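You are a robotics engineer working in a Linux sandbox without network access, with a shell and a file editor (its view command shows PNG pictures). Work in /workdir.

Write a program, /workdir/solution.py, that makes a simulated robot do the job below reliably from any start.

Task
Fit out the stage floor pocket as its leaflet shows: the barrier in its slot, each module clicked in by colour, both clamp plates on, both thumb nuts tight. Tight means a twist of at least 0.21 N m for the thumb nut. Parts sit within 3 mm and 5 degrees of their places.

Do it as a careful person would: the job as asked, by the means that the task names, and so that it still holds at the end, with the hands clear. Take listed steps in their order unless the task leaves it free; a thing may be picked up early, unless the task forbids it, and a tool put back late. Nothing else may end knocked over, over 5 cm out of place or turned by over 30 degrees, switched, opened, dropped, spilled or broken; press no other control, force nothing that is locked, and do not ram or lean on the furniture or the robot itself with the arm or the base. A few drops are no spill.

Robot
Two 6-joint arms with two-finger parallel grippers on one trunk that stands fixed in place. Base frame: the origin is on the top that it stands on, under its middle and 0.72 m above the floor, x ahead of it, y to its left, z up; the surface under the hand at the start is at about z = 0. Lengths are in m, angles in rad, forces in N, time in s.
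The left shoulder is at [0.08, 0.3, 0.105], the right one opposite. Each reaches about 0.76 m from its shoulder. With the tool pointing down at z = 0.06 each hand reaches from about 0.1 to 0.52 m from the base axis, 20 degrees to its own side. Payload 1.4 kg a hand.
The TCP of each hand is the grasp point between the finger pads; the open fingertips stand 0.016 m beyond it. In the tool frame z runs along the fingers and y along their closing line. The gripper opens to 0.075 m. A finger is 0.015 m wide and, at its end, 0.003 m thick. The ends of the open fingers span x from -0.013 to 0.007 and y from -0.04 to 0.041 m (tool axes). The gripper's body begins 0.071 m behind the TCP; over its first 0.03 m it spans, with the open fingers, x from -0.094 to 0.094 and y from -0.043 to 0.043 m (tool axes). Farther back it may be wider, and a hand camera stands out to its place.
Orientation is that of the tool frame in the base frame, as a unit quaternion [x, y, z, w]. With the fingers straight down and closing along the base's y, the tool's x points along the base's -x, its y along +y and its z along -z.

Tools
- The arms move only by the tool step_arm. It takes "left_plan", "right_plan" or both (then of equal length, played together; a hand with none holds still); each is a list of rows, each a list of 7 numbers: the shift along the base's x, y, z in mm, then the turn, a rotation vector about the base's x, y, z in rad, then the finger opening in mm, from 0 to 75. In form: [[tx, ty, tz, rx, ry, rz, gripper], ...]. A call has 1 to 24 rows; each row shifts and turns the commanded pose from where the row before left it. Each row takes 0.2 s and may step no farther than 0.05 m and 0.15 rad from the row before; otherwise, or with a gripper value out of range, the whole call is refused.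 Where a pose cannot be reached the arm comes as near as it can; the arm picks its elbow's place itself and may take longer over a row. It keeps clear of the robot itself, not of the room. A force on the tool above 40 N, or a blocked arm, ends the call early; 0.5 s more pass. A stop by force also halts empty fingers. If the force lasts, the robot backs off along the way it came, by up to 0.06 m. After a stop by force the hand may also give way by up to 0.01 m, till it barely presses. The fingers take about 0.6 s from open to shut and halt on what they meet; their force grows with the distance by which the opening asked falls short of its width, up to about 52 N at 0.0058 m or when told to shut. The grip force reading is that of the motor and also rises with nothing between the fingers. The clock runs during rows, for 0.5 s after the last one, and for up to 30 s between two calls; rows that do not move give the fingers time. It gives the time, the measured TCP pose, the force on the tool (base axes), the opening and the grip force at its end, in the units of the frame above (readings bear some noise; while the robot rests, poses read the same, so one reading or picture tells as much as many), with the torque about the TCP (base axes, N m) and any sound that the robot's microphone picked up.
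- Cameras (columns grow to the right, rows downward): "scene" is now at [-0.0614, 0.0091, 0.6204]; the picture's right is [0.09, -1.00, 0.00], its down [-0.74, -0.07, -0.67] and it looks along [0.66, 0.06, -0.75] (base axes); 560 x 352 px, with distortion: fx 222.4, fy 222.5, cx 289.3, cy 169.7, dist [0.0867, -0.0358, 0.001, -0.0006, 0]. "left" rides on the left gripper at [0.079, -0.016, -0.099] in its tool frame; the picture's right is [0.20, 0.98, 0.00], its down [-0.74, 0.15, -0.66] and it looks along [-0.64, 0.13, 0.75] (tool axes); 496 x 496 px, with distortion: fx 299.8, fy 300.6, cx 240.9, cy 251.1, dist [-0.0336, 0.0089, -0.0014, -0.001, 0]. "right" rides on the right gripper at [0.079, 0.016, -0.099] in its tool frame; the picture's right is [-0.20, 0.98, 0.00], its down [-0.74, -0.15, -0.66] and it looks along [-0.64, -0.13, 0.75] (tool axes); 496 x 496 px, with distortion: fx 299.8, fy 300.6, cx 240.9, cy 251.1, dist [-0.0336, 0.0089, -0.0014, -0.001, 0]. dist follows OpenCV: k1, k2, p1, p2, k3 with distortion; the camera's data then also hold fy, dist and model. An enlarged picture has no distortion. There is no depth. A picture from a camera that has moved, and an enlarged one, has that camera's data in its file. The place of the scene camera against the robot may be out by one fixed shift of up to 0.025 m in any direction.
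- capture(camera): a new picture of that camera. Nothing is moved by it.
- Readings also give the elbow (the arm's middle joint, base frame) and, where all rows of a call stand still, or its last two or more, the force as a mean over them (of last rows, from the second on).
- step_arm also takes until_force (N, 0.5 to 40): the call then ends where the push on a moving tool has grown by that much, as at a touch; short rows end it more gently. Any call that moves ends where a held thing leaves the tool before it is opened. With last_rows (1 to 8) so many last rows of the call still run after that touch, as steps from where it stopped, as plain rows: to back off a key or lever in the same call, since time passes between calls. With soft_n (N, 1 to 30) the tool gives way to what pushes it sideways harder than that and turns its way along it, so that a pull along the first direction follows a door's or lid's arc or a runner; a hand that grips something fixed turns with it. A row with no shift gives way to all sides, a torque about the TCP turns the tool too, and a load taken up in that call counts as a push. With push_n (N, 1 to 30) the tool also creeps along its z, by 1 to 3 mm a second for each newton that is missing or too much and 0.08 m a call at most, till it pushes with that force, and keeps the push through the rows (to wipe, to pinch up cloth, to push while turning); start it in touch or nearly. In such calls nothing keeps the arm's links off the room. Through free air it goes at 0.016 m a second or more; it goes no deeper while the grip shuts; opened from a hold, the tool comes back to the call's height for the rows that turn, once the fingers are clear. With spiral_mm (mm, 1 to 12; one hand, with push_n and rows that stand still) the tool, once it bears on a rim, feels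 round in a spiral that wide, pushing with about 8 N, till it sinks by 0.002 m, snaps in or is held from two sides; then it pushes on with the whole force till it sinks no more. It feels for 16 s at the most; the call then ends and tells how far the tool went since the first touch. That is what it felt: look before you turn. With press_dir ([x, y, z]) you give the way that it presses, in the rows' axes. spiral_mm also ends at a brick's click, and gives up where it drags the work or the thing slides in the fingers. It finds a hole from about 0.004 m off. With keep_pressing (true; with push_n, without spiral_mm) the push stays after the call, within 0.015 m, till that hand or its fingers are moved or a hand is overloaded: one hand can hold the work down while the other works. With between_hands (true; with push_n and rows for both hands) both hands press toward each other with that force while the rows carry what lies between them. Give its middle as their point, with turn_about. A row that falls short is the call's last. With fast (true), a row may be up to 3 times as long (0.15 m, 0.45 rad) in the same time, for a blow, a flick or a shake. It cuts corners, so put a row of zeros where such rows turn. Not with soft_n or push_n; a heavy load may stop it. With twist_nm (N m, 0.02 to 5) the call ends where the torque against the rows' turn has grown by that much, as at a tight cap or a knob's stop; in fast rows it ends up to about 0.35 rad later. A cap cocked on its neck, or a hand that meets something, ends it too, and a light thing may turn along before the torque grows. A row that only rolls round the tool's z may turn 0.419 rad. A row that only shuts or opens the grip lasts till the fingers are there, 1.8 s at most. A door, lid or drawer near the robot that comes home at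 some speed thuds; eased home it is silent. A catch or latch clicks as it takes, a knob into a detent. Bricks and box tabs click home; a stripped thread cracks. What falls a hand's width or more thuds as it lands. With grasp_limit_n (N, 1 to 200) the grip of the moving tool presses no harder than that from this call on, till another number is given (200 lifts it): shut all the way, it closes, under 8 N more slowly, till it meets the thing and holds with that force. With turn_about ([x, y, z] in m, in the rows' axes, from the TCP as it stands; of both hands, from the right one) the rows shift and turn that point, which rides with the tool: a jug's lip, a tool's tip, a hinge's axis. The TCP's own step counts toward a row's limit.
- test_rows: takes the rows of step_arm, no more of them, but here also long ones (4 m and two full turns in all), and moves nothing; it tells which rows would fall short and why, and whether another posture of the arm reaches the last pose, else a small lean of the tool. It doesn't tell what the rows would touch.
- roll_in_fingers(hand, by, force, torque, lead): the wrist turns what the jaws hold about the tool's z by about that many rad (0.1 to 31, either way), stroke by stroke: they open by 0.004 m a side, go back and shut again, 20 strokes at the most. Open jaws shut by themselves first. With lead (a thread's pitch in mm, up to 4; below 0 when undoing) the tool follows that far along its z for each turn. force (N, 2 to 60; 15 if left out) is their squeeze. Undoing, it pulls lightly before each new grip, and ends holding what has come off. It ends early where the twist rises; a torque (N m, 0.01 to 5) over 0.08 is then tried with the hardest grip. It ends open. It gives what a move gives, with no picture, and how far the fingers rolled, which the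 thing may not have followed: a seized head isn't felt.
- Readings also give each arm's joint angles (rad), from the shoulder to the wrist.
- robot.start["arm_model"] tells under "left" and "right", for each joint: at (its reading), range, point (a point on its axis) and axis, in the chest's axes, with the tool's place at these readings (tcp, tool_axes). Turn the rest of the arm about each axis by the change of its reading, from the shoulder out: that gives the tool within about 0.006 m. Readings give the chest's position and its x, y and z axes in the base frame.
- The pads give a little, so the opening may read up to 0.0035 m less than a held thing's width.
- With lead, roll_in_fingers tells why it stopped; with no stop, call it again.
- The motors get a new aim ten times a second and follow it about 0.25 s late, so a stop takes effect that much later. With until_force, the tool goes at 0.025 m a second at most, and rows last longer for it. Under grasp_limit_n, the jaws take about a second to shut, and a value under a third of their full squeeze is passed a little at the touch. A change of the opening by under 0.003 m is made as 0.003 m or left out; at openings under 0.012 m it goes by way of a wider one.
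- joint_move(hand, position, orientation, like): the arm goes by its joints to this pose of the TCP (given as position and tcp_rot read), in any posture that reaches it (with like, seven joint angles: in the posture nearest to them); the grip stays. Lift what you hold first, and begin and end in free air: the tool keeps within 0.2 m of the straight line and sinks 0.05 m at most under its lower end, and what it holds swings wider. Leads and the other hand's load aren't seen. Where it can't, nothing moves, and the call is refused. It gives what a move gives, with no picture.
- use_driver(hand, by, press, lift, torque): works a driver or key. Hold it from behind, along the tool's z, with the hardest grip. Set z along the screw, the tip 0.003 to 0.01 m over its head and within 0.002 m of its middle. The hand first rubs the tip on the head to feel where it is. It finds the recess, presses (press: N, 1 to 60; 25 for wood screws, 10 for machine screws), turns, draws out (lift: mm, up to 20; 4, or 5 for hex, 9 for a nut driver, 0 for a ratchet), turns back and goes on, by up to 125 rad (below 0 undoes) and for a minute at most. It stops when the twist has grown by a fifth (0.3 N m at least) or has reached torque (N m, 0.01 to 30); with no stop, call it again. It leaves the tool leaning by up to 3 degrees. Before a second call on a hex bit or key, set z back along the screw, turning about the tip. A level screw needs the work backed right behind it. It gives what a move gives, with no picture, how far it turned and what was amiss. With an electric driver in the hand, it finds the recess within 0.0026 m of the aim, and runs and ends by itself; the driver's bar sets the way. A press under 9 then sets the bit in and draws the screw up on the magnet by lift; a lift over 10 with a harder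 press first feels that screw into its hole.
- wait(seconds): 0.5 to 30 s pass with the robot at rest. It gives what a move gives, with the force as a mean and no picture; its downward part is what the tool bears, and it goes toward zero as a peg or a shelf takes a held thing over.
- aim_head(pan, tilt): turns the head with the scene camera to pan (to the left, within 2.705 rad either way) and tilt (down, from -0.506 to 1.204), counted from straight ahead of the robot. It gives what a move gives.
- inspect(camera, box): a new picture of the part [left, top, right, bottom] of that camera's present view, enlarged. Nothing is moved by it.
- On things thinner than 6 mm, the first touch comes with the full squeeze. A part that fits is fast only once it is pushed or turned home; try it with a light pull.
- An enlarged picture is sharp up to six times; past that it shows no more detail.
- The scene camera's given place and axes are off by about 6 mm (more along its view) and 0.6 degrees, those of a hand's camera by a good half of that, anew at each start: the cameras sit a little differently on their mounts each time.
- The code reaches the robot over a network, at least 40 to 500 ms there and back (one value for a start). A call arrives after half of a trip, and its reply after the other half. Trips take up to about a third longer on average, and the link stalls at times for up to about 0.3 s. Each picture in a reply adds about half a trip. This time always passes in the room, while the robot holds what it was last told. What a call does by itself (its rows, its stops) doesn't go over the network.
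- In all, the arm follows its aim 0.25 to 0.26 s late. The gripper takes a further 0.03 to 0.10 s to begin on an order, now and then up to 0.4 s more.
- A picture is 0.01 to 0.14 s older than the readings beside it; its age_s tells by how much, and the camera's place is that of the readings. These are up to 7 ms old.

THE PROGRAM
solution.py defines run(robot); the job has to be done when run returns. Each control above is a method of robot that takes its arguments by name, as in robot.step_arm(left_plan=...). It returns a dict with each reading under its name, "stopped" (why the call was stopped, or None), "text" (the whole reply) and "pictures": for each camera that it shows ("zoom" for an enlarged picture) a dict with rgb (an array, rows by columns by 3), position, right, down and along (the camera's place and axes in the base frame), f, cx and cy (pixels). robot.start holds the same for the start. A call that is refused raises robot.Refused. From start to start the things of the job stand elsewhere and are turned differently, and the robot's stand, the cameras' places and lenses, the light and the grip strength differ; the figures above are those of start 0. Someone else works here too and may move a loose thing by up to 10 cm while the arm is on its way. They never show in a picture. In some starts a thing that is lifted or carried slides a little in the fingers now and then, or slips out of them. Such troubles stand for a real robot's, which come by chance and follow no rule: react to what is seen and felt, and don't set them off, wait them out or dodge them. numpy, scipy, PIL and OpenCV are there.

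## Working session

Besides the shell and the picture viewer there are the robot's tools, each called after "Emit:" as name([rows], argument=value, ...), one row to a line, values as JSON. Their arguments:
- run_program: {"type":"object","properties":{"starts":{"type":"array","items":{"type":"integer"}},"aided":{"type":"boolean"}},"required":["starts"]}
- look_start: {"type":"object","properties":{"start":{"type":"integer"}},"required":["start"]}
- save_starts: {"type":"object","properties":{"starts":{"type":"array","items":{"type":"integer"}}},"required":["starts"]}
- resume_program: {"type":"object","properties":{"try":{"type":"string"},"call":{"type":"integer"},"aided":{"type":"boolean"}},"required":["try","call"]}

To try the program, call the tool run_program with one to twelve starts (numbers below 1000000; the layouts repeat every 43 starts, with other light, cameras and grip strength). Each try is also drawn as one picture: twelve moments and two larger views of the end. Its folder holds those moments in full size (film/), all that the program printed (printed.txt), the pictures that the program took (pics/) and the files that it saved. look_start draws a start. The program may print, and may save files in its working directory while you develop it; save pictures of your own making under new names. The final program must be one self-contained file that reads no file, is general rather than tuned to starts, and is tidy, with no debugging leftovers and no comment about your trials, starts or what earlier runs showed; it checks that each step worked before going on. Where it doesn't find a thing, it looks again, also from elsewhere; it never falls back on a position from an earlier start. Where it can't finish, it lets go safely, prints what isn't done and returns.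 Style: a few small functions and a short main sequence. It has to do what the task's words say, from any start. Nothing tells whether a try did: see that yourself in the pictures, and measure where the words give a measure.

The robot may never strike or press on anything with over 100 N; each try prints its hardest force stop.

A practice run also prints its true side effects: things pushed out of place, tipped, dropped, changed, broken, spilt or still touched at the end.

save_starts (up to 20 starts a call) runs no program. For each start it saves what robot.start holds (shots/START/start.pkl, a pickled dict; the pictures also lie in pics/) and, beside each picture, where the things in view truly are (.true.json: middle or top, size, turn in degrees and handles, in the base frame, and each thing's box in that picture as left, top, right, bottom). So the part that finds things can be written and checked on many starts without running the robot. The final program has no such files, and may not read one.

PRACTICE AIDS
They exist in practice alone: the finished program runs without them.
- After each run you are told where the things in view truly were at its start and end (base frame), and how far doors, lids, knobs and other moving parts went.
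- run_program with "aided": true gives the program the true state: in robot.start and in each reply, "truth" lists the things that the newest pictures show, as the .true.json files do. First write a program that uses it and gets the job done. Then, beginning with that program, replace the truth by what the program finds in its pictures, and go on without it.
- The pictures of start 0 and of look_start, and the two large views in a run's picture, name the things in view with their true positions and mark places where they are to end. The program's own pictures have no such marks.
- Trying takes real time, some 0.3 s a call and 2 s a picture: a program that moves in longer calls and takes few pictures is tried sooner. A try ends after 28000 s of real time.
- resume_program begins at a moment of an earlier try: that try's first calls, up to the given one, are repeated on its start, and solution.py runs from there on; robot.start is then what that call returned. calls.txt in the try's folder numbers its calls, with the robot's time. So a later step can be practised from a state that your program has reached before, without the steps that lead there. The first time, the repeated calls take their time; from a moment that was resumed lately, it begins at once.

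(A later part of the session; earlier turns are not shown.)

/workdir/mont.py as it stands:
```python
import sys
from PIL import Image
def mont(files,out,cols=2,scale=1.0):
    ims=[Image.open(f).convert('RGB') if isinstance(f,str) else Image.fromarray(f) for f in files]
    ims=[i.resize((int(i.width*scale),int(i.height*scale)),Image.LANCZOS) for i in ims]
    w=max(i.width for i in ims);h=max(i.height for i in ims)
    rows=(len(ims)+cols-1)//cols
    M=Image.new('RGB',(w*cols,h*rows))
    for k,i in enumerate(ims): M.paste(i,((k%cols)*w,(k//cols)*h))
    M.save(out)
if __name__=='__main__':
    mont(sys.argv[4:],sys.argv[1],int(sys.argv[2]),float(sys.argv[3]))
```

View /tmp/m.png

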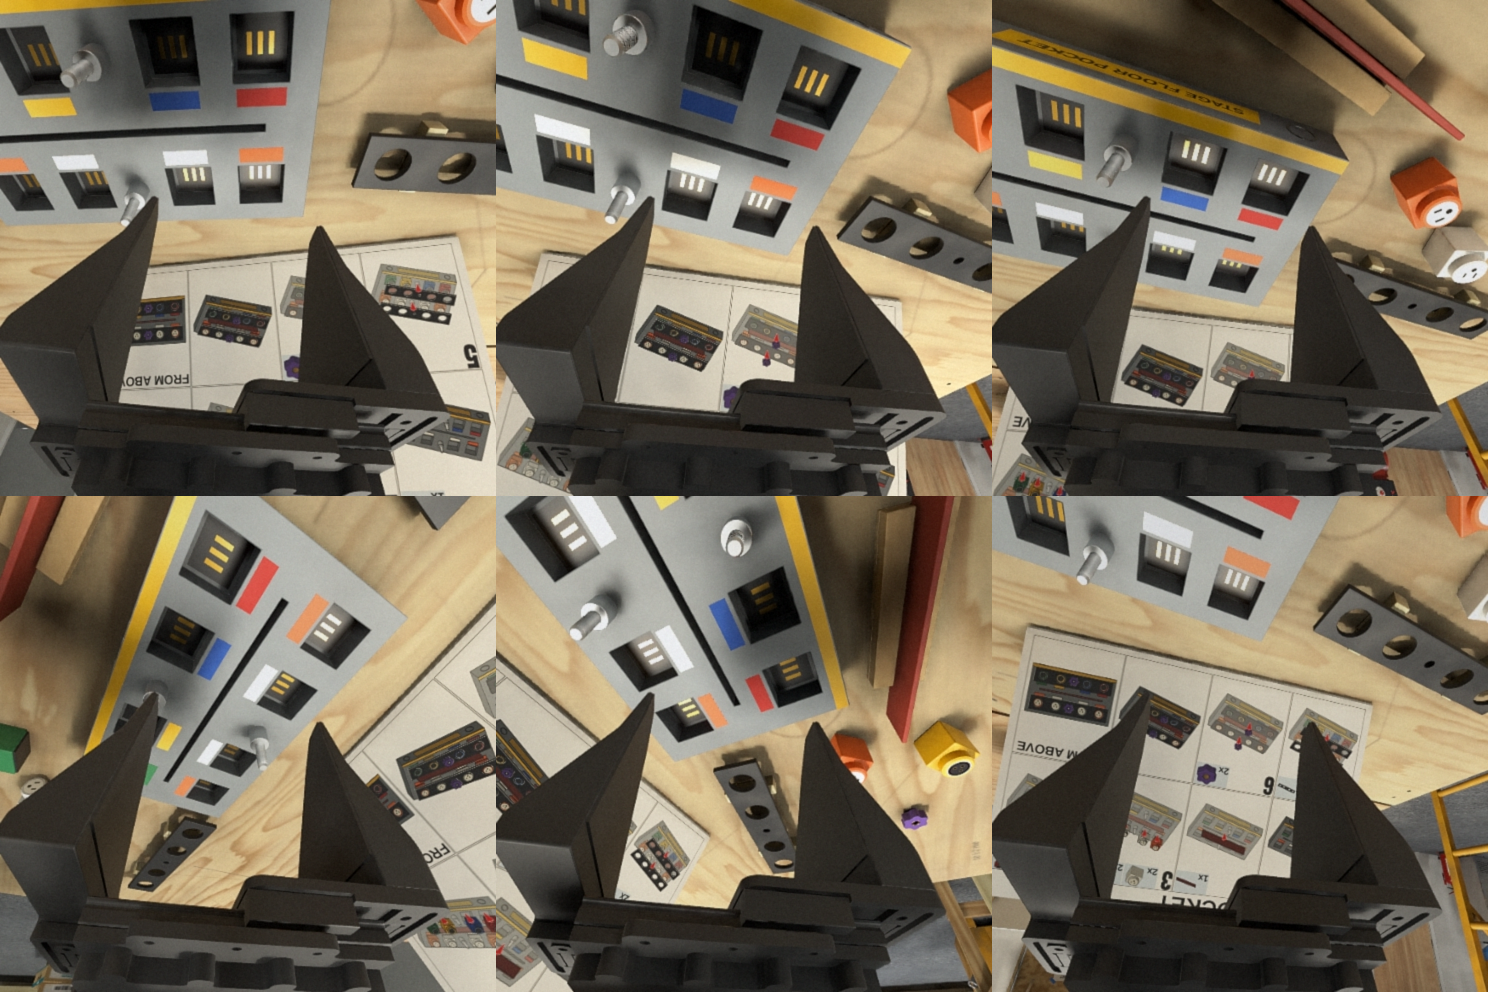

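```bash
mkdir -p /workdir/dev && cd /workdir && cat > dev/kin0.py <<'EOF'
import pickle,numpy as np
from scipy.spatial.transform import Rotation as Rot
np.set_printoptions(precision=4,suppress=True,linewidth=160)
def fk(m,q,chest=np.array([0,0,0.105])):
    R=np.eye(3);t=np.zeros(3)
    for i in (0,1,3,4,5,6):
        a=np.array(m['axis'][i]);p=np.array(m['point'][i])
        Ri=Rot.from_rotvec(a/np.linalg.norm(a)*(q[i]-m['at'][i])).as_matrix()
        t=t+R@(p-Ri@p);R=R@Ri
    return R@np.array(m['tcp'])+t+chest,R@np.array(m['tool_axes']).T
if __name__=='__main__':
    S=pickle.load(open('shots/0/start.pkl','rb'));m=S['arm_model']['left']
    L=pickle.load(open('runs/004_start0/log.pkl','rb'))
    for h,p,R,r in L[:16]:
        if p is None: 
            pic=r['pictures']['left']
            Rt=Rot.from_quat(last['left_tcp_rot']).as_matrix()
            print('    cam in tool',Rt.T@(pic['position']-last['left_position']),(Rt.T@np.array([pic['right'],pic['down'],pic['along']]).T).ravel())
            continue
        last=r
        P,RR=fk(m,r['left_joint angles'])
        print((P-r['left_position'])*1000,np.degrees(Rot.from_matrix(RR@Rot.from_quat(r['left_tcp_rot']).as_matrix().T).as_rotvec()))
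    for s in (0,1,9):
      S=pickle.load(open(f'shots/{s}/start.pkl','rb'))
      for h in('left','right'):
        m=S['arm_model'][h]
        q=np.array([0,0,0,np.pi/2,0,np.pi/2,0])
        print(s,h,fk(m,q)[0],fk(m,q)[1].ravel())
        R=np.eye(3);t=np.zeros(3)
        if s==0:
          for i in (0,1,3,4,5,6):
            a=np.array(m['axis'][i]);p=np.array(m['point'][i])
            print('   ',i,R@p+t,R@a)
            Ri=Rot.from_rotvec(a/np.linalg.norm(a)*(q[i]-m['at'][i])).as_matrix()
            t=t+R@(p-Ri@p);R=R@Ri
        pic=S['pictures'][h];Rt=Rot.from_quat(S[h+'_tcp_rot']).as_matrix()
        print('    cam in tool',Rt.T@(pic['position']-S[h+'_position']),(Rt.T@np.array([pic['right'],pic['down'],pic['along']]).T).ravel())
EOF
python3 dev/kin0.py
```

```text
[0.027  0.0981 0.1142] [-0.0155 -0.0161 -0.0117]
[-0.1126 -0.3601  0.752 ] [-0.0304 -0.1053  0.0249]
    cam in tool [ 0.0785 -0.0166 -0.1001] [ 0.2052 -0.7378 -0.6431  0.9787  0.155   0.1344  0.0004 -0.657   0.7538]
[0.3338 0.3123 0.0826] [ 0.0653 -0.0828 -0.0608]
    cam in tool [ 0.0782 -0.0177 -0.0997] [ 0.2115 -0.7349 -0.6444  0.9774  0.1605  0.1378  0.0022 -0.659   0.7521]
[-0.3123  0.0126 -0.2364] [0.1018 0.0704 0.0015]
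    cam in tool [ 0.0785 -0.0165 -0.0992] [ 0.2062 -0.7376 -0.643   0.9785  0.1558  0.1352  0.0005 -0.657   0.7538]
[-0.4366  0.1524 -0.0459] [ 0.0236 -0.0205  0.1291]
    cam in tool [ 0.079  -0.0157 -0.0997] [ 0.1994 -0.7392 -0.6434  0.9799  0.1501  0.1313 -0.0005 -0.6567  0.7542]
[0.1035 0.3764 0.184 ] [ 0.1185 -0.0457  0.0669]
    cam in tool [ 0.0787 -0.018  -0.0996] [ 0.2133 -0.7359 -0.6425  0.977   0.1613  0.1395  0.001  -0.6575  0.7535]
[ 0.2736 -0.3066 -0.1696] [-0.0972 -0.008   0.1023]
    cam in tool [ 0.0786 -0.0155 -0.0991] [ 0.1991 -0.7388 -0.6438  0.9799  0.1509  0.13    0.0011 -0.6568  0.754 ]
[ 0.2894 -0.4373 -0.2292] [-0.0327 -0.0563 -0.0354]
    cam in tool [ 0.0793 -0.0165 -0.1001] [ 0.2051 -0.7408 -0.6397  0.9788  0.1544  0.1349 -0.0013 -0.6538  0.7568]
[0.1099 0.3516 0.0718] [-0.0163 -0.0138  0.0236]
0 left [0.5653 0.3    0.3851] [ 0.     -0.      1.      0.      1.     -0.     -1.      0.      0.0001]
    0 [ 0.06    0.3    -0.0409] [ 0.  0. -1.]
    1 [0.08   0.2999 0.    ] [-0.  1.  0.]
    3 [0.08  0.3   0.264] [-0.  1. -0.]
    4 [0.325  0.3    0.3241] [-0.  1. -0.]
    5 [0.399  0.3    0.3636] [-0. -0.  1.]
    6 [0.4343 0.3    0.3241] [-1.      0.     -0.0001]
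    cam in tool [ 0.0788 -0.0159 -0.0998] [ 0.2033 -0.7377 -0.6437  0.9791  0.1531  0.1337 -0.0001 -0.6574  0.7535]
0 right [ 0.5653 -0.2999  0.3851] [ 0.0001 -0.0002  1.     -0.      1.      0.0001 -1.     -0.      0.    ]
    0 [ 0.06   -0.3    -0.0409] [0. 0. 1.]
    1 [ 0.08 -0.3   0.  ] [-0.  1.  0.]
    3 [ 0.0799 -0.2999  0.264 ] [-0.  1.  0.]
    4 [ 0.325  -0.2999  0.324 ] [-0.  1.  0.]
    5 [ 0.3989 -0.3     0.3635] [ 0.0001 -0.     -1.    ]
    6 [ 0.4343 -0.2999  0.324 ] [1.     0.0001 0.    ]
    cam in tool [ 0.079   0.0173 -0.0998] [-0.2017 -0.7378 -0.6442  0.9794 -0.1513 -0.1335  0.001  -0.6579  0.7531]
1 left [0.5654 0.2999 0.385 ] [ 0.  0.  1.  0.  1. -0. -1.  0.  0.]
    cam in tool [ 0.0788 -0.0164 -0.0995] [ 0.2036 -0.7381 -0.6432  0.9791  0.154   0.1331  0.0008 -0.6569  0.754 ]
1 right [ 0.5654 -0.3     0.3849] [-0.0001  0.0001  1.      0.0001  1.     -0.0001 -1.      0.0001 -0.0002]
    cam in tool [ 0.0786  0.0168 -0.0998] [-0.2014 -0.7383 -0.6436  0.9795 -0.1506 -0.1337  0.0018 -0.6574  0.7535]
9 left [0.5653 0.3    0.385 ] [-0.     -0.0001  1.     -0.      1.      0.0001 -1.     -0.     -0.    ]
    cam in tool [ 0.0783 -0.0166 -0.1   ] [ 0.2023 -0.7395 -0.6419  0.9793  0.1522  0.1333 -0.0009 -0.6557  0.755 ]
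9 right [ 0.5653 -0.3     0.3851] [-0.     -0.0001  1.      0.      1.      0.0001 -1.     -0.0001 -0.0001]
    cam in tool [ 0.0788  0.0171 -0.1   ] [-0.2033 -0.7379 -0.6435  0.9792 -0.1534 -0.1334 -0.0003 -0.6573  0.7537]
```

```bash
cd /workdir && cat > dev/rect.py <<'EOF'
import cv2,json,numpy as np
im=cv2.imread('runs/003_start0/pics/005_zoom.png');c=json.load(open('runs/003_start0/pics/005_zoom.json'))
px=np.array([[163,68],[688,105],[676,373],[75,321]])/1.4
# pocket frame: u to the right (base -y), v away (base +x)
W=np.array([[-135,80],[135,80],[135,-80],[-135,-80]],float)
Hm=cv2.getPerspectiveTransform(np.float32(px),np.float32(np.c_[W[:,0]+150,100-W[:,1]]*5))
o=cv2.warpPerspective(im,Hm,(1500,1150),flags=cv2.INTER_CUBIC)
for u in range(-140,141,10):
    cv2.line(o,((u+150)*5,0),((u+150)*5,1150),(255,255,0) if u%50==0 else (160,160,0),1)
    cv2.putText(o,str(u),((u+150)*5-12,14),0,0.4,(0,0,0))
for v in range(-120,91,10):
    cv2.line(o,(0,(100-v)*5),(1500,(100-v)*5),(255,255,0) if v%50==0 else (160,160,0),1)
    cv2.putText(o,str(v),(0,(100-v)*5+4),0,0.4,(0,0,0))
cv2.imwrite('/tmp/m.png',o)
K=np.array([[c['f'],0,c['cx']],[0,c['f'],c['cy']],[0,0,1]])
ok,r,t=cv2.solvePnP(np.c_[W,np.zeros(4)],px,K,None)
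R=cv2.Rodrigues(r)[0];print(-R.T@t.ravel(),c)
for z in (-36,-40,-44): print(z,cv2.projectPoints(np.array([[135,-80,z],[-135,-80,z]],float),r,t,K,None)[0].ravel()*1.4)
EOF
python3 dev/rect.py
```

```text
[ 104.93259191 -464.33516388  582.89692363] {'position': [-0.0614, 0.0091, 0.6204], 'right': [0.0915, -0.9958, 0.0], 'down': [-0.7437, -0.0683, -0.665], 'along': [0.6622, 0.0608, -0.7468], 'f': 1119.2, 'cx': 375.7, 'cy': 73.7, 'age_s': 0.038}
-36 [670.85990844 416.4146142   90.21792506 366.49928582]
-40 [670.24350705 421.08714944  91.94220162 371.26079969]
-44 [669.63214371 425.72149448  93.65271849 375.98431675]
```

View /tmp/m.png

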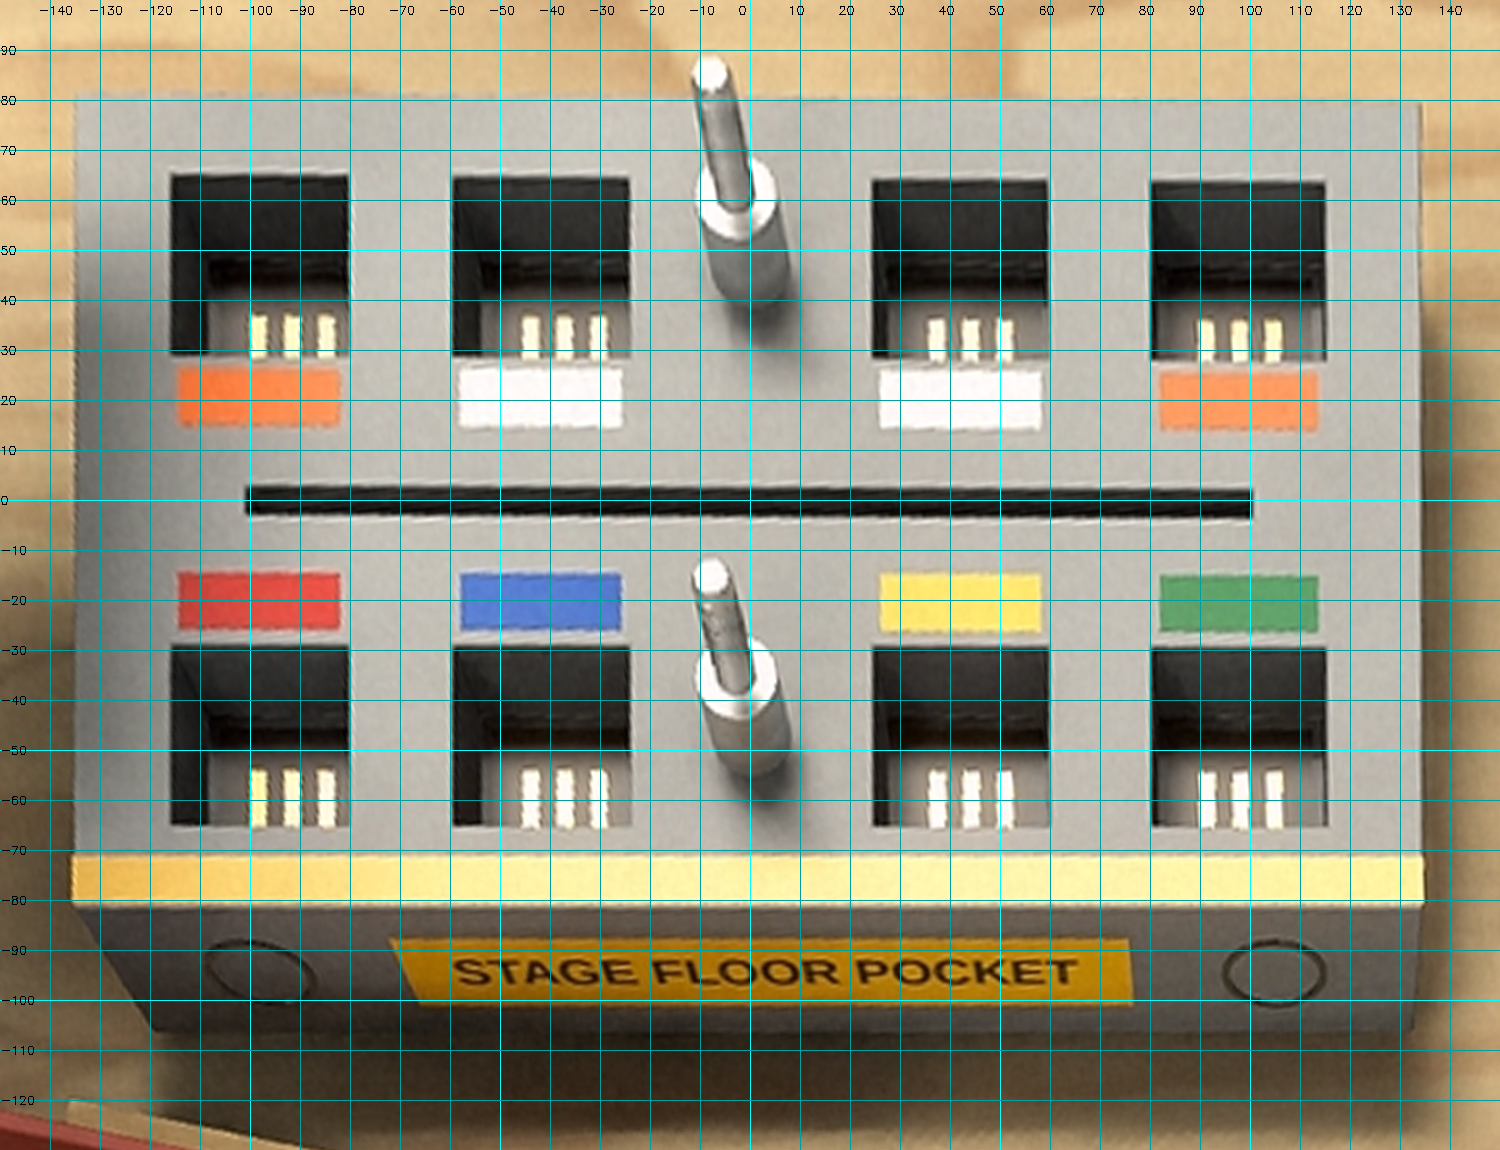

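```bash
cd /workdir
cat > dev/core0.py <<'EOF'
import cv2, numpy as np
from scipy.spatial.transform import Rotation as Rot
np.set_printoptions(precision=2,suppress=True,linewidth=170)
X,Y,Z=np.eye(3)
def pose(p=(0,0,0),R=np.eye(3)):
    T=np.eye(4);T[:3,:3]=R;T[:3,3]=p;return T
def rot(v): return cv2.Rodrigues(np.asarray(v,float))[0]
def rotvec(R): return Rot.from_matrix(R[:3,:3]).as_rotvec()
inv=np.linalg.inv
def carry(T,P): return P@T[:3,:3].T+T[:3,3]
def unit(v): return v/(np.linalg.norm(v,axis=-1,keepdims=True)+1e-12)
SIDE={'left':1,'right':-1}
def frames(h,q):
    s=SIDE[h]
    a=pose((60,300*s,0),rot(-s*q[0]*Z))
    b=a@pose((20,0,105),rot(q[1]*Y))
    c=b@pose((0,0,264),rot((q[2]-np.pi/2)*Y))
    d=c@pose((245,0,60),rot(q[3]*Y))
    e=d@pose((74,0,0),rot(s*(q[4]-np.pi/2)*Z))
    f=e@pose((166.4,0,0),rot(-s*q[5]*X)@rot(np.pi/2*Y))
    return a,b,c,d,e,f
def fk(h,q): return frames(h,q)[-1]
def ik(h,T):
    s=SIDE[h];z=T[:3,2]
    w=T[:3,3]-166.4*z-(60,300*s,105)
    yaw=np.arctan2(w[1],w[0]);A=rot(-yaw*Z)
    z=A@z
    pitch=np.arctan2(-z[2],z[0]);side=np.arcsin(np.clip(z[1],-1,1))
    r=np.hypot(w[0],w[1])-20-74*np.cos(pitch);hh=w[2]+74*np.sin(pitch)
    d=np.hypot(r,hh);L=np.hypot(245,60)
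    c=(d*d-264**2-L*L)/(2*264*L)
    bend=np.arccos(np.clip(c,-1,1))
    q1=np.arctan2(r,hh)-np.arctan2(L*np.sin(bend),264+L*np.cos(bend))
    q2=bend+np.arctan2(60,245)
    q3=pitch-q1-q2+np.pi/2
    y=(rot(yaw*Z)@rot(pitch*Y)@rot(side*Z)).T@T[:3,1]
    return np.array([-s*yaw,q1,q2,q3,np.pi/2+s*side,-s*np.arctan2(y[2],y[1])])
class View:
    def __init__(s,pic):
        R=np.array([pic['right'],pic['down'],pic['along']]).T
        s.pose=pose(np.array(pic['position'])*1000,Rot.from_matrix(R).as_matrix())
        s.f=np.array([pic['f'],pic.get('fy',pic['f'])]);s.c=np.array([pic['cx'],pic['cy']])
        s.dist=np.array(pic.get('dist',np.zeros(5)),float)
        s.rgb=pic['rgb'];s.size=np.array(s.rgb.shape[1::-1])
        s.tone=np.sqrt(cv2.GaussianBlur(s.rgb.astype(np.float32),(0,0),0.7)+4)
    def pixels(s,P):
        z=np.maximum(P[...,2],1);x=np.clip(P[...,0]/z,-1.6,1.6);y=np.clip(P[...,1]/z,-1.6,1.6)
        k1,k2,p1,p2,k3=s.dist;r=x*x+y*y;k=1+r*(k1+r*(k2+r*k3))
        return np.stack([x*k+2*p1*x*y+p2*(r+2*x*x),y*k+p1*(r+2*y*y)+2*p2*x*y],-1)*s.f+s.c
def seg(a,b,step=4.,margin=1.5):
    a,b=np.array(a,float),np.array(b,float);L=np.linalg.norm(b-a);t=(b-a)/L
    n=max(int(L/step),1);d=np.linspace(margin,L-margin,n) if n>1 else np.array([L/2])
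    return np.c_[a+d[:,None]*t,np.tile(t,(n,1))]
def rect(u,v,w,h,z,step=4.):
    c=[(u-w/2,v-h/2,z),(u+w/2,v-h/2,z),(u+w/2,v+h/2,z),(u-w/2,v+h/2,z)]
    return np.vstack([seg(c[i],c[(i+1)%4],step) for i in range(4)])
def pocket_edges(par=None):
    p=dict(u1=42,u2=98,v=46,s=35.6,lv=20,lw=32,lh=12,sl=201.6,sw=5.6,y=70)
    p.update(par or {})
    E=[rect(0,0,p['sl'],p['sw'],40),rect(0,0,270,160,40),seg((-135,-p['y'],40),(135,-p['y'],40))]
    for u in(-p['u2'],-p['u1'],p['u1'],p['u2']):
        for s in(-1,1): E+=[rect(u,s*p['v'],p['s'],p['s'],40),rect(u,s*p['lv'],p['lw'],p['lh'],40)]
    return np.vstack(E)
def project(v,C,E):
    P=carry(C,E[:,:3]);px=v.pixels(P);t=unit(v.pixels(P+0.2*E[:,3:6]@C[:3,:3].T)-px)
    return P,px,np.c_[-t[:,1],t[:,0]]
def sample(img,px): return cv2.remap(img,px[...,0].astype(np.float32),px[...,1].astype(np.float32),cv2.INTER_LINEAR,borderMode=cv2.BORDER_REPLICATE)
def find_edges(v,px,n,reach):
    d=np.arange(-reach-1,reach+1.01,0.5);t=np.c_[n[:,1],-n[:,0]]
    prof=sum(sample(v.tone,px[:,None]+d[None,:,None]*n[:,None]+k*t[:,None]) for k in(-1.5,0,1.5))/3
    g=np.linalg.norm(prof[:,2:]-prof[:,:-2],axis=2);d=d[1:-1]
    a,b,c=g[:,:-2],g[:,1:-1],g[:,2:];d=d[1:-1]
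    peak=(b>a)&(b>=c)&(b>0.2)
    off=d+0.25*(a-c)/np.minimum(a-2*b+c,-1e-6)
    return off,peak*np.minimum(b,1.0)
def refine(v,C,E,reaches=(10,6,4,3,2,2),mask=None):
    for reach in reaches:
        P,px,n=project(v,C,E)
        ok=(px>3).all(1)&(px<v.size-4).all(1)&(P[:,2]>20)
        if mask is not None: ok&=sample(mask,px[None])[0]==0
        P,px,n=P[ok],px[ok],n[ok]
        off,w=find_edges(v,px,n,reach)
        g=np.c_[n*v.f/P[:,2:],-(n*v.f*P[:,:2]).sum(1)/P[:,2]**2]
        c=P.mean(0);J=np.c_[g,np.cross(P-c,g)];x=np.zeros(6)
        for sig in(reach/2,reach/3,reach/4):
            r=off-(J@x)[:,None];k=w*np.exp(-0.5*(r/sig)**2);i=k.argmax(1);a=np.arange(len(i))
            k=k[a,i];o=off[a,i]*(k>0)
            x=np.linalg.solve(J.T@(J*k[:,None])+np.diag([1e-3]*3+[10]*3),J.T@(k*o))
        C=pose(c+x[:3],rot(x[3:]))@pose(-c)@C
    return C,ok,o-J@x,k
def search(v,C,E,centre,sp,sr,mask=None,n=1500,seed=0):
    rng=np.random.default_rng(seed)
    gx=cv2.Sobel(v.tone,-1,1,0)/8;gy=cv2.Sobel(v.tone,-1,0,1)/8
    maps=[np.minimum(np.linalg.norm(gx*np.cos(a)+gy*np.sin(a),axis=2),1)-0.7*np.minimum(np.linalg.norm(gy*np.cos(a)-gx*np.sin(a),axis=2),1) for a in np.arange(8)*np.pi/8]
    P,px,nn=project(v,C,E);ok=(px>-30).all(1)&(px<v.size+30).all(1)
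    P=P[ok];b=np.round(np.arctan2(nn[ok,1],nn[ok,0])/np.pi*8).astype(int)%8
    sub=rng.permutation(len(P))[:300];P=P[sub];b=b[sub]
    sd=np.r_[[sp]*3,[sr]*3];Xs=rng.normal(size=(n*2,6))*sd
    for blur,shrink in((5,.3),(4,.2),(3,.12),(2,.07),(1.5,0)):
        M=np.stack([cv2.GaussianBlur(np.maximum(m,0)*(1 if mask is None else mask==0),(0,0),blur) for m in maps]);M[:,[0,-1]]=0;M[:,:,[0,-1]]=0
        Rs=Rot.from_rotvec(Xs[:,3:]).as_matrix()
        Q=np.einsum('kij,nj->kni',Rs,P-centre)+centre+Xs[:,None,:3]
        p=np.clip(np.round(v.pixels(Q)),0,v.size-1).astype(int)
        sc=M[b[None],p[...,1],p[...,0]].mean(1)
        best=Xs[np.argsort(-sc)[:15]]
        Xs=np.vstack([best,best[rng.integers(15,size=n)]+rng.normal(size=(n,6))*sd*shrink])
    x=best[0]
    return pose(centre+x[:3],rot(x[3:]))@pose(-centre)@C
def draw(v,C,E,col=(0,255,0),im=None,k=2):
    if im is None: im=cv2.resize(v.rgb,None,fx=k,fy=k,interpolation=cv2.INTER_CUBIC)
    for p in project(v,C,E)[1]:
        if np.abs(p).max()<3000: cv2.circle(im,tuple(np.round(((p+.5)*k-.5)*16).astype(int)),14,col,-1,cv2.LINE_AA,4)
    return im
EOF
cat > dev/t1.py <<'EOF'
import sys;sys.path[:0]=['dev','.']
from core0 import *
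from mont import mont
import pickle,time
L=pickle.load(open('runs/004_start0/log.pkl','rb'))
PK=pose((380,100,0),rot(-np.pi/2*Z));E=pocket_edges();ims=[]
for s in (0,1,9):
  S=pickle.load(open(f'shots/{s}/start.pkl','rb'))
  for h in SIDE:
    q=np.delete(S[h+'_joint angles'],2);T=fk(h,q)
    print(T[:3,3]-np.array(S[h+'_position'])*1000,np.degrees(rotvec(T[:3,:3]@Rot.from_quat(S[h+'_tcp_rot']).as_matrix().T)),np.abs(ik(h,T)-q).max())
for h,p,R,r in L[:16]:
    if p is not None: last=r;continue
    v=View(r['pictures'][h]);q=np.delete(last[h+'_joint angles'],2);T=fk(h,q)
    t=time.time()
    C0=inv(v.pose)@PK
    C=search(v,C0,E,carry(inv(v.pose)@T,np.array([0,0,-60.])),4,0.04)
    C,ok,res,k=refine(v,C,E)
    true=PK@inv(C)@inv(v.pose)@T
    print(q,'dp',true[:3,3]-T[:3,3],'dr',np.degrees(rotvec(true[:3,:3]@T[:3,:3].T)),'dq',np.degrees(ik(h,true)-q),ok.sum(),(k>.2).sum(),np.std(res[k>.2]).round(2),round(time.time()-t,2))
    ims.append(draw(v,C,E,im=draw(v,C0,E,(255,0,255))))
mont(ims[:4],'/tmp/m.png',2,0.75)
EOF
python3 dev/t1.py
```

```text
[43.84  0.49 -0.6 ] [ 0.07 -0.02 -0.05] 2.220446049250313e-16
[43.72  0.79 -0.33] [-0.01 -0.03 -0.06] 4.440892098500626e-16
[43.63  1.14  0.21] [-0.05  0.05  0.06] 6.661338147750939e-16
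[44.22 -0.63  0.28] [-0.01 -0.08 -0.06] 2.220446049250313e-16
[44.    0.52 -0.26] [0.07 0.15 0.05] 2.220446049250313e-16
[44.19 -0.54 -0.81] [-0.01 -0.1   0.06] 2.220446049250313e-16
[0.32 0.44 1.16 1.51 1.55 0.09] dp [-3.6  -2.83  1.38] dr [ 0.99 -3.65 -1.06] dq [ 1.5  -3.99  5.52 -4.66  2.15  0.33] 576 524 0.32 0.84
[0.33 0.44 1.27 1.42 1.56 0.43] dp [-3.9  -3.41  1.  ] dr [ 0.97 -3.49 -1.28] dq [ 1.57 -3.68  5.1  -4.39  2.08  0.22] 540 482 0.31 0.67
[0.39 0.25 1.56 1.35 1.56 0.51] dp [-3.58 -4.29  0.7 ] dr [ 0.68 -3.66 -1.07] dq [ 1.97 -3.25  3.85 -3.69  2.07  0.89] 631 566 0.34 0.65
[ 0.49  0.33  1.36  1.43  1.56 -0.72] dp [-0.57 -3.32  1.33] dr [ 0.58 -3.82 -0.49] dq [ 1.61 -2.74  3.45 -3.76  2.41  1.01] 794 661 0.31 0.68
[0.3  0.29 1.44 1.44 1.56 1.25] dp [-3.74 -7.    0.82] dr [ 0.77 -3.69 -1.73] dq [ 2.24 -3.45  4.21 -4.02  1.88  0.5 ] 485 462 0.34 0.66
[0.27 0.23 1.3  1.33 1.66 0.42] dp [-6.33 -5.12  4.69] dr [ 1.28 -3.13 -0.47] dq [ 2.06 -3.51  4.08 -3.11  2.49  0.9 ] 251 223 0.25 0.64
[0.29 0.26 1.2  1.5  1.64 0.41] dp [-3.9  -2.58  4.33] dr [ 1.37 -3.8  -0.62] dq [ 1.76 -3.85  4.58 -3.89  2.63  0.62] 407 377 0.31 0.64
```

View /tmp/m.png

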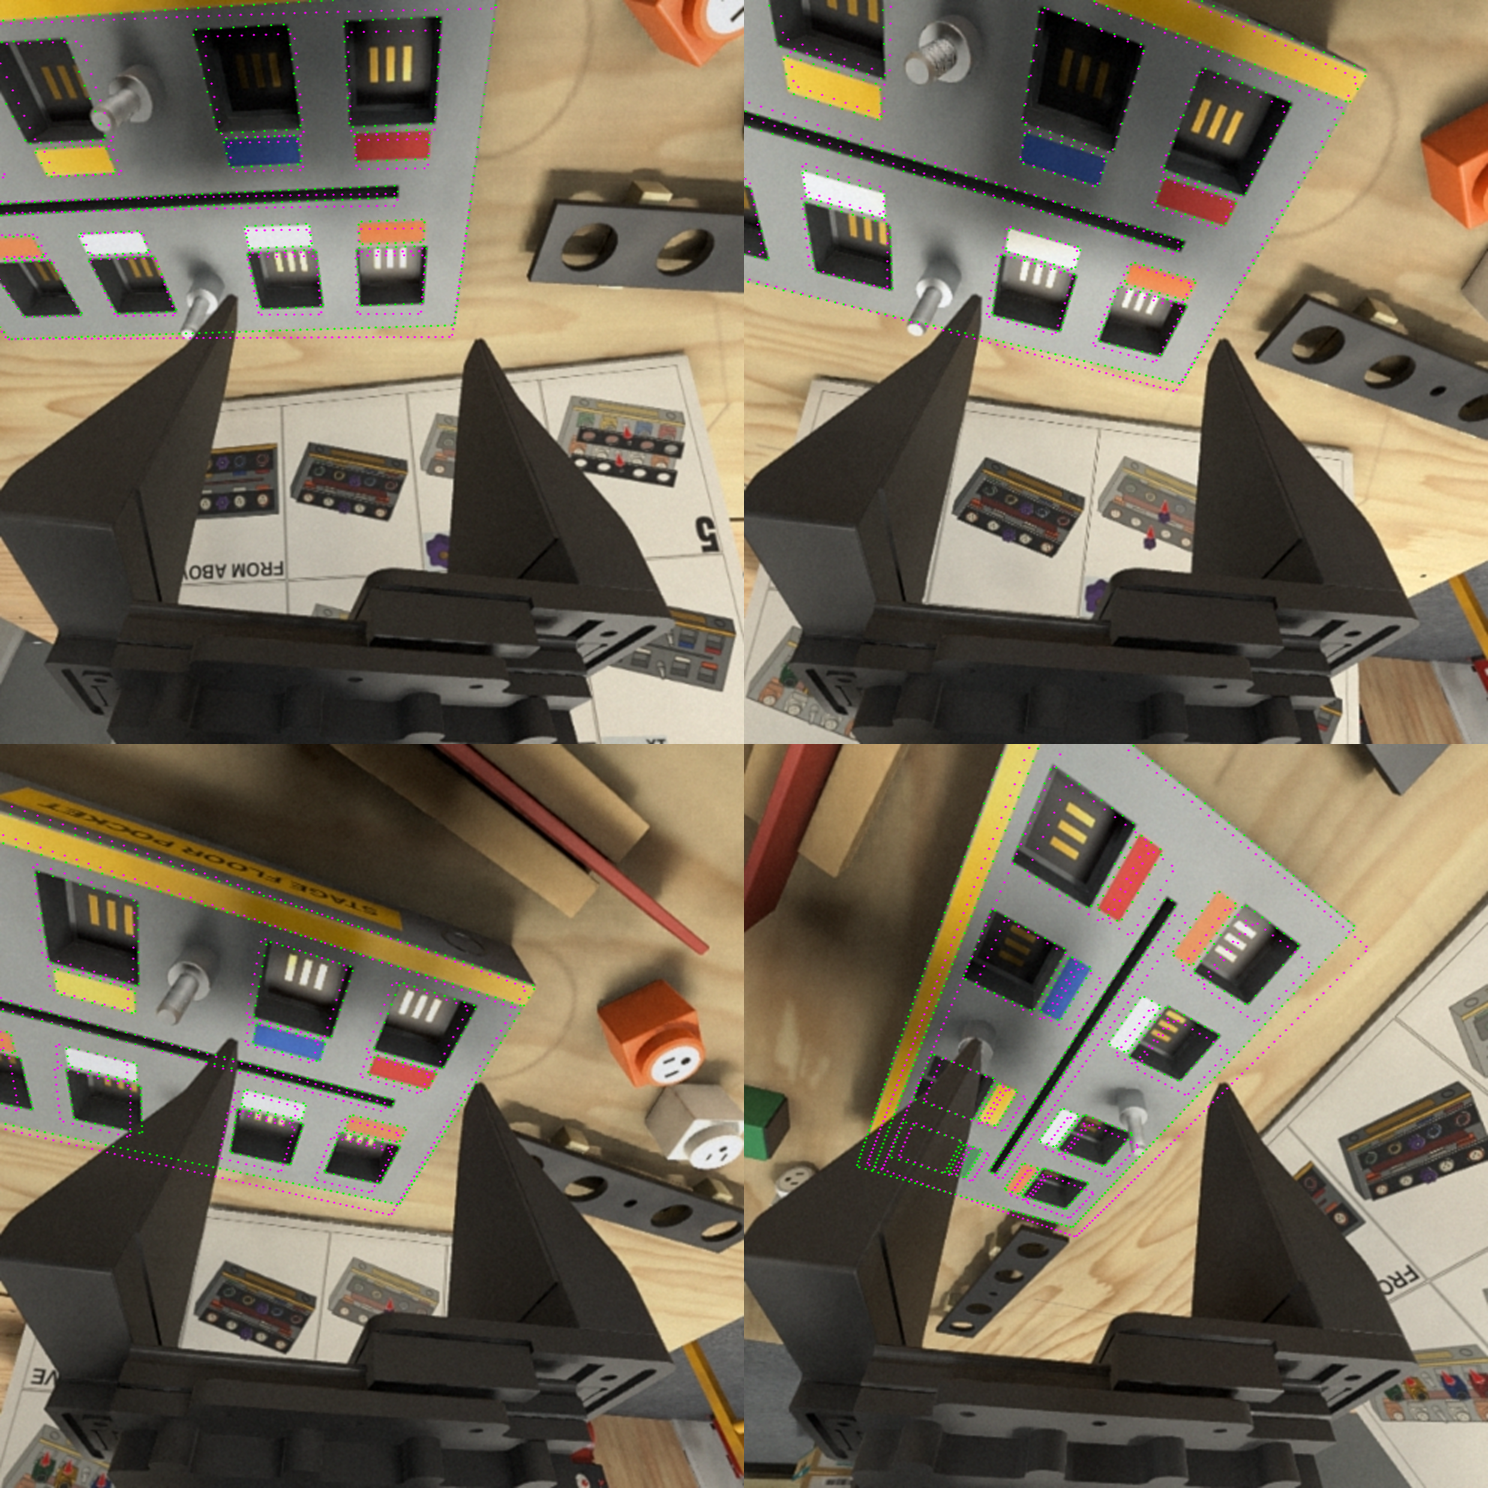

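```bash
cd /workdir
python3 - <<'EOF'
s=open('/workdir/dev/core0.py').read()
s=s.replace("rot(-s*q[5]*X)@rot(np.pi/2*Y))\n","rot(-s*q[5]*X)@rot(np.pi/2*Y))@pose((44,0,0))\n")
s=s.replace("w=T[:3,3]-166.4*z-","w=T[:3,3]-44*T[:3,0]-166.4*z-")
open('/workdir/dev/core0.py','w').write(s)
EOF
python3 dev/t1.py
cat dev/core0.py > solution.py; cat >> solution.py <<'EOF'
import pickle
def run(robot):
    LOG=[];rng=np.random.default_rng(1)
    Q=lambda r,h:np.delete(r[h+'_joint angles'],2)
    qc={h:Q(robot.start,h) for h in SIDE}
    def go(h,q,hold=0,look=False):
        A=fk(h,qc[h]);B=fk(h,q)
        n=int(max(np.linalg.norm(B[:3,3]-A[:3,3])/30,np.abs(q-qc[h]).max()/0.1,np.linalg.norm(rotvec(B[:3,:3]@A[:3,:3].T))/.11))+1
        Ts=[fk(h,qc[h]+(q-qc[h])*k/n) for k in range(n+1)]
        rows=[list(b[:3,3]-a[:3,3])+list(rotvec(b[:3,:3]@a[:3,:3].T))+[75] for a,b in zip(Ts,Ts[1:])]+[[0]*6+[75]]*hold
        for i in range(0,len(rows),24): r=robot.step_arm(**{h+'_plan':rows[i:i+24]})
        qc[h]=q
        odd=[k for k in r if 'reach' in k]
        print(h,q,np.degrees(Q(r,h)-q),r[h+'_contact_force'],r['stopped'],[r[k] for k in odd])
        LOG.append((h,q,r,robot.capture(camera=h) if look else None))
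    D=rot(np.pi*Y)
    def at(h,p,yaw,tilt=(0,0)): return ik(h,pose(p,rot(np.radians([*tilt,0]))@rot(np.radians(yaw)*Z)@D))
    for h,ps in(('left',[((340,160,130),0),((340,100,110),0),((340,100,110),-60),((400,60,100),-100),((400,150,110),60),((380,200,130),-90),((300,150,130),-20,(20,0)),((330,150,130),-90,(0,-25)),((350,100,120),0,(-25,-10)),((300,200,130),-30),((300,300,150),0)]),
                ('right',[((330,-100,130),30),((340,0,110),40),((340,0,110),100),((380,30,110),0,(10,-15)),((380,40,110),120,(10,-10)),((300,-40,110),60),((300,-300,130),0)])):
        for k,a in enumerate(ps):
            go(h,at(h,*a),look=k<len(ps)-1)
            if k==1:
                q0=qc[h]
                for j in range(14): go(h,q0+rng.normal(size=6)*np.radians([.7,.7,.7,1.2,1.2,1.2]),look=True,hold=j%2*3)
    pickle.dump(LOG,open('log.pkl','wb'))
EOF
```

```text
[-0.16  0.1  -0.35] [ 0.07 -0.02 -0.05] 2.220446049250313e-16
[-0.27 -0.04 -0.02] [-0.01 -0.03 -0.06] 4.440892098500626e-16
[-0.35  0.22 -0.46] [-0.05  0.05  0.06] 6.661338147750939e-16
[ 0.22 -0.23  0.23] [-0.01 -0.08 -0.06] 2.220446049250313e-16
[-0.    0.21 -0.4 ] [0.07 0.15 0.05] 2.220446049250313e-16
[0.21 0.2  0.  ] [-0.01 -0.1   0.06] 2.220446049250313e-16
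[0.32 0.44 1.16 1.51 1.55 0.09] dp [-3.27 -2.01 -1.17] dr [ 0.99 -3.65 -1.06] dq [ 1.5  -4.    5.53 -4.66  2.15  0.33] 576 523 0.32 0.74
[0.33 0.44 1.27 1.42 1.56 0.43] dp [-3.9  -2.41 -1.73] dr [ 0.97 -3.49 -1.28] dq [ 1.58 -3.69  5.1  -4.39  2.09  0.22] 540 480 0.3 0.63
[0.39 0.25 1.56 1.35 1.56 0.51] dp [-3.65 -3.47 -2.16] dr [ 0.68 -3.66 -1.07] dq [ 1.97 -3.25  3.85 -3.7   2.06  0.89] 631 565 0.34 0.63
[ 0.49  0.33  1.36  1.43  1.56 -0.72] dp [-0.13 -3.19  0.73] dr [ 0.58 -3.82 -0.49] dq [ 1.62 -2.74  3.45 -3.76  2.42  1.02] 794 664 0.31 0.67
[0.3  0.29 1.44 1.44 1.56 1.25] dp [-4.77 -6.21 -1.31] dr [ 0.77 -3.67 -1.74] dq [ 2.23 -3.43  4.19 -4.01  1.88  0.49] 485 463 0.34 0.62
[0.27 0.23 1.3  1.33 1.66 0.42] dp [-5.64 -4.47  2.29] dr [ 1.28 -3.12 -0.47] dq [ 2.06 -3.51  4.07 -3.1   2.48  0.9 ] 251 223 0.25 0.62
[0.29 0.26 1.2  1.5  1.64 0.41] dp [-3.29 -1.88  1.39] dr [ 1.37 -3.79 -0.62] dq [ 1.76 -3.84  4.57 -3.88  2.63  0.62] 407 378 0.31 0.61
```

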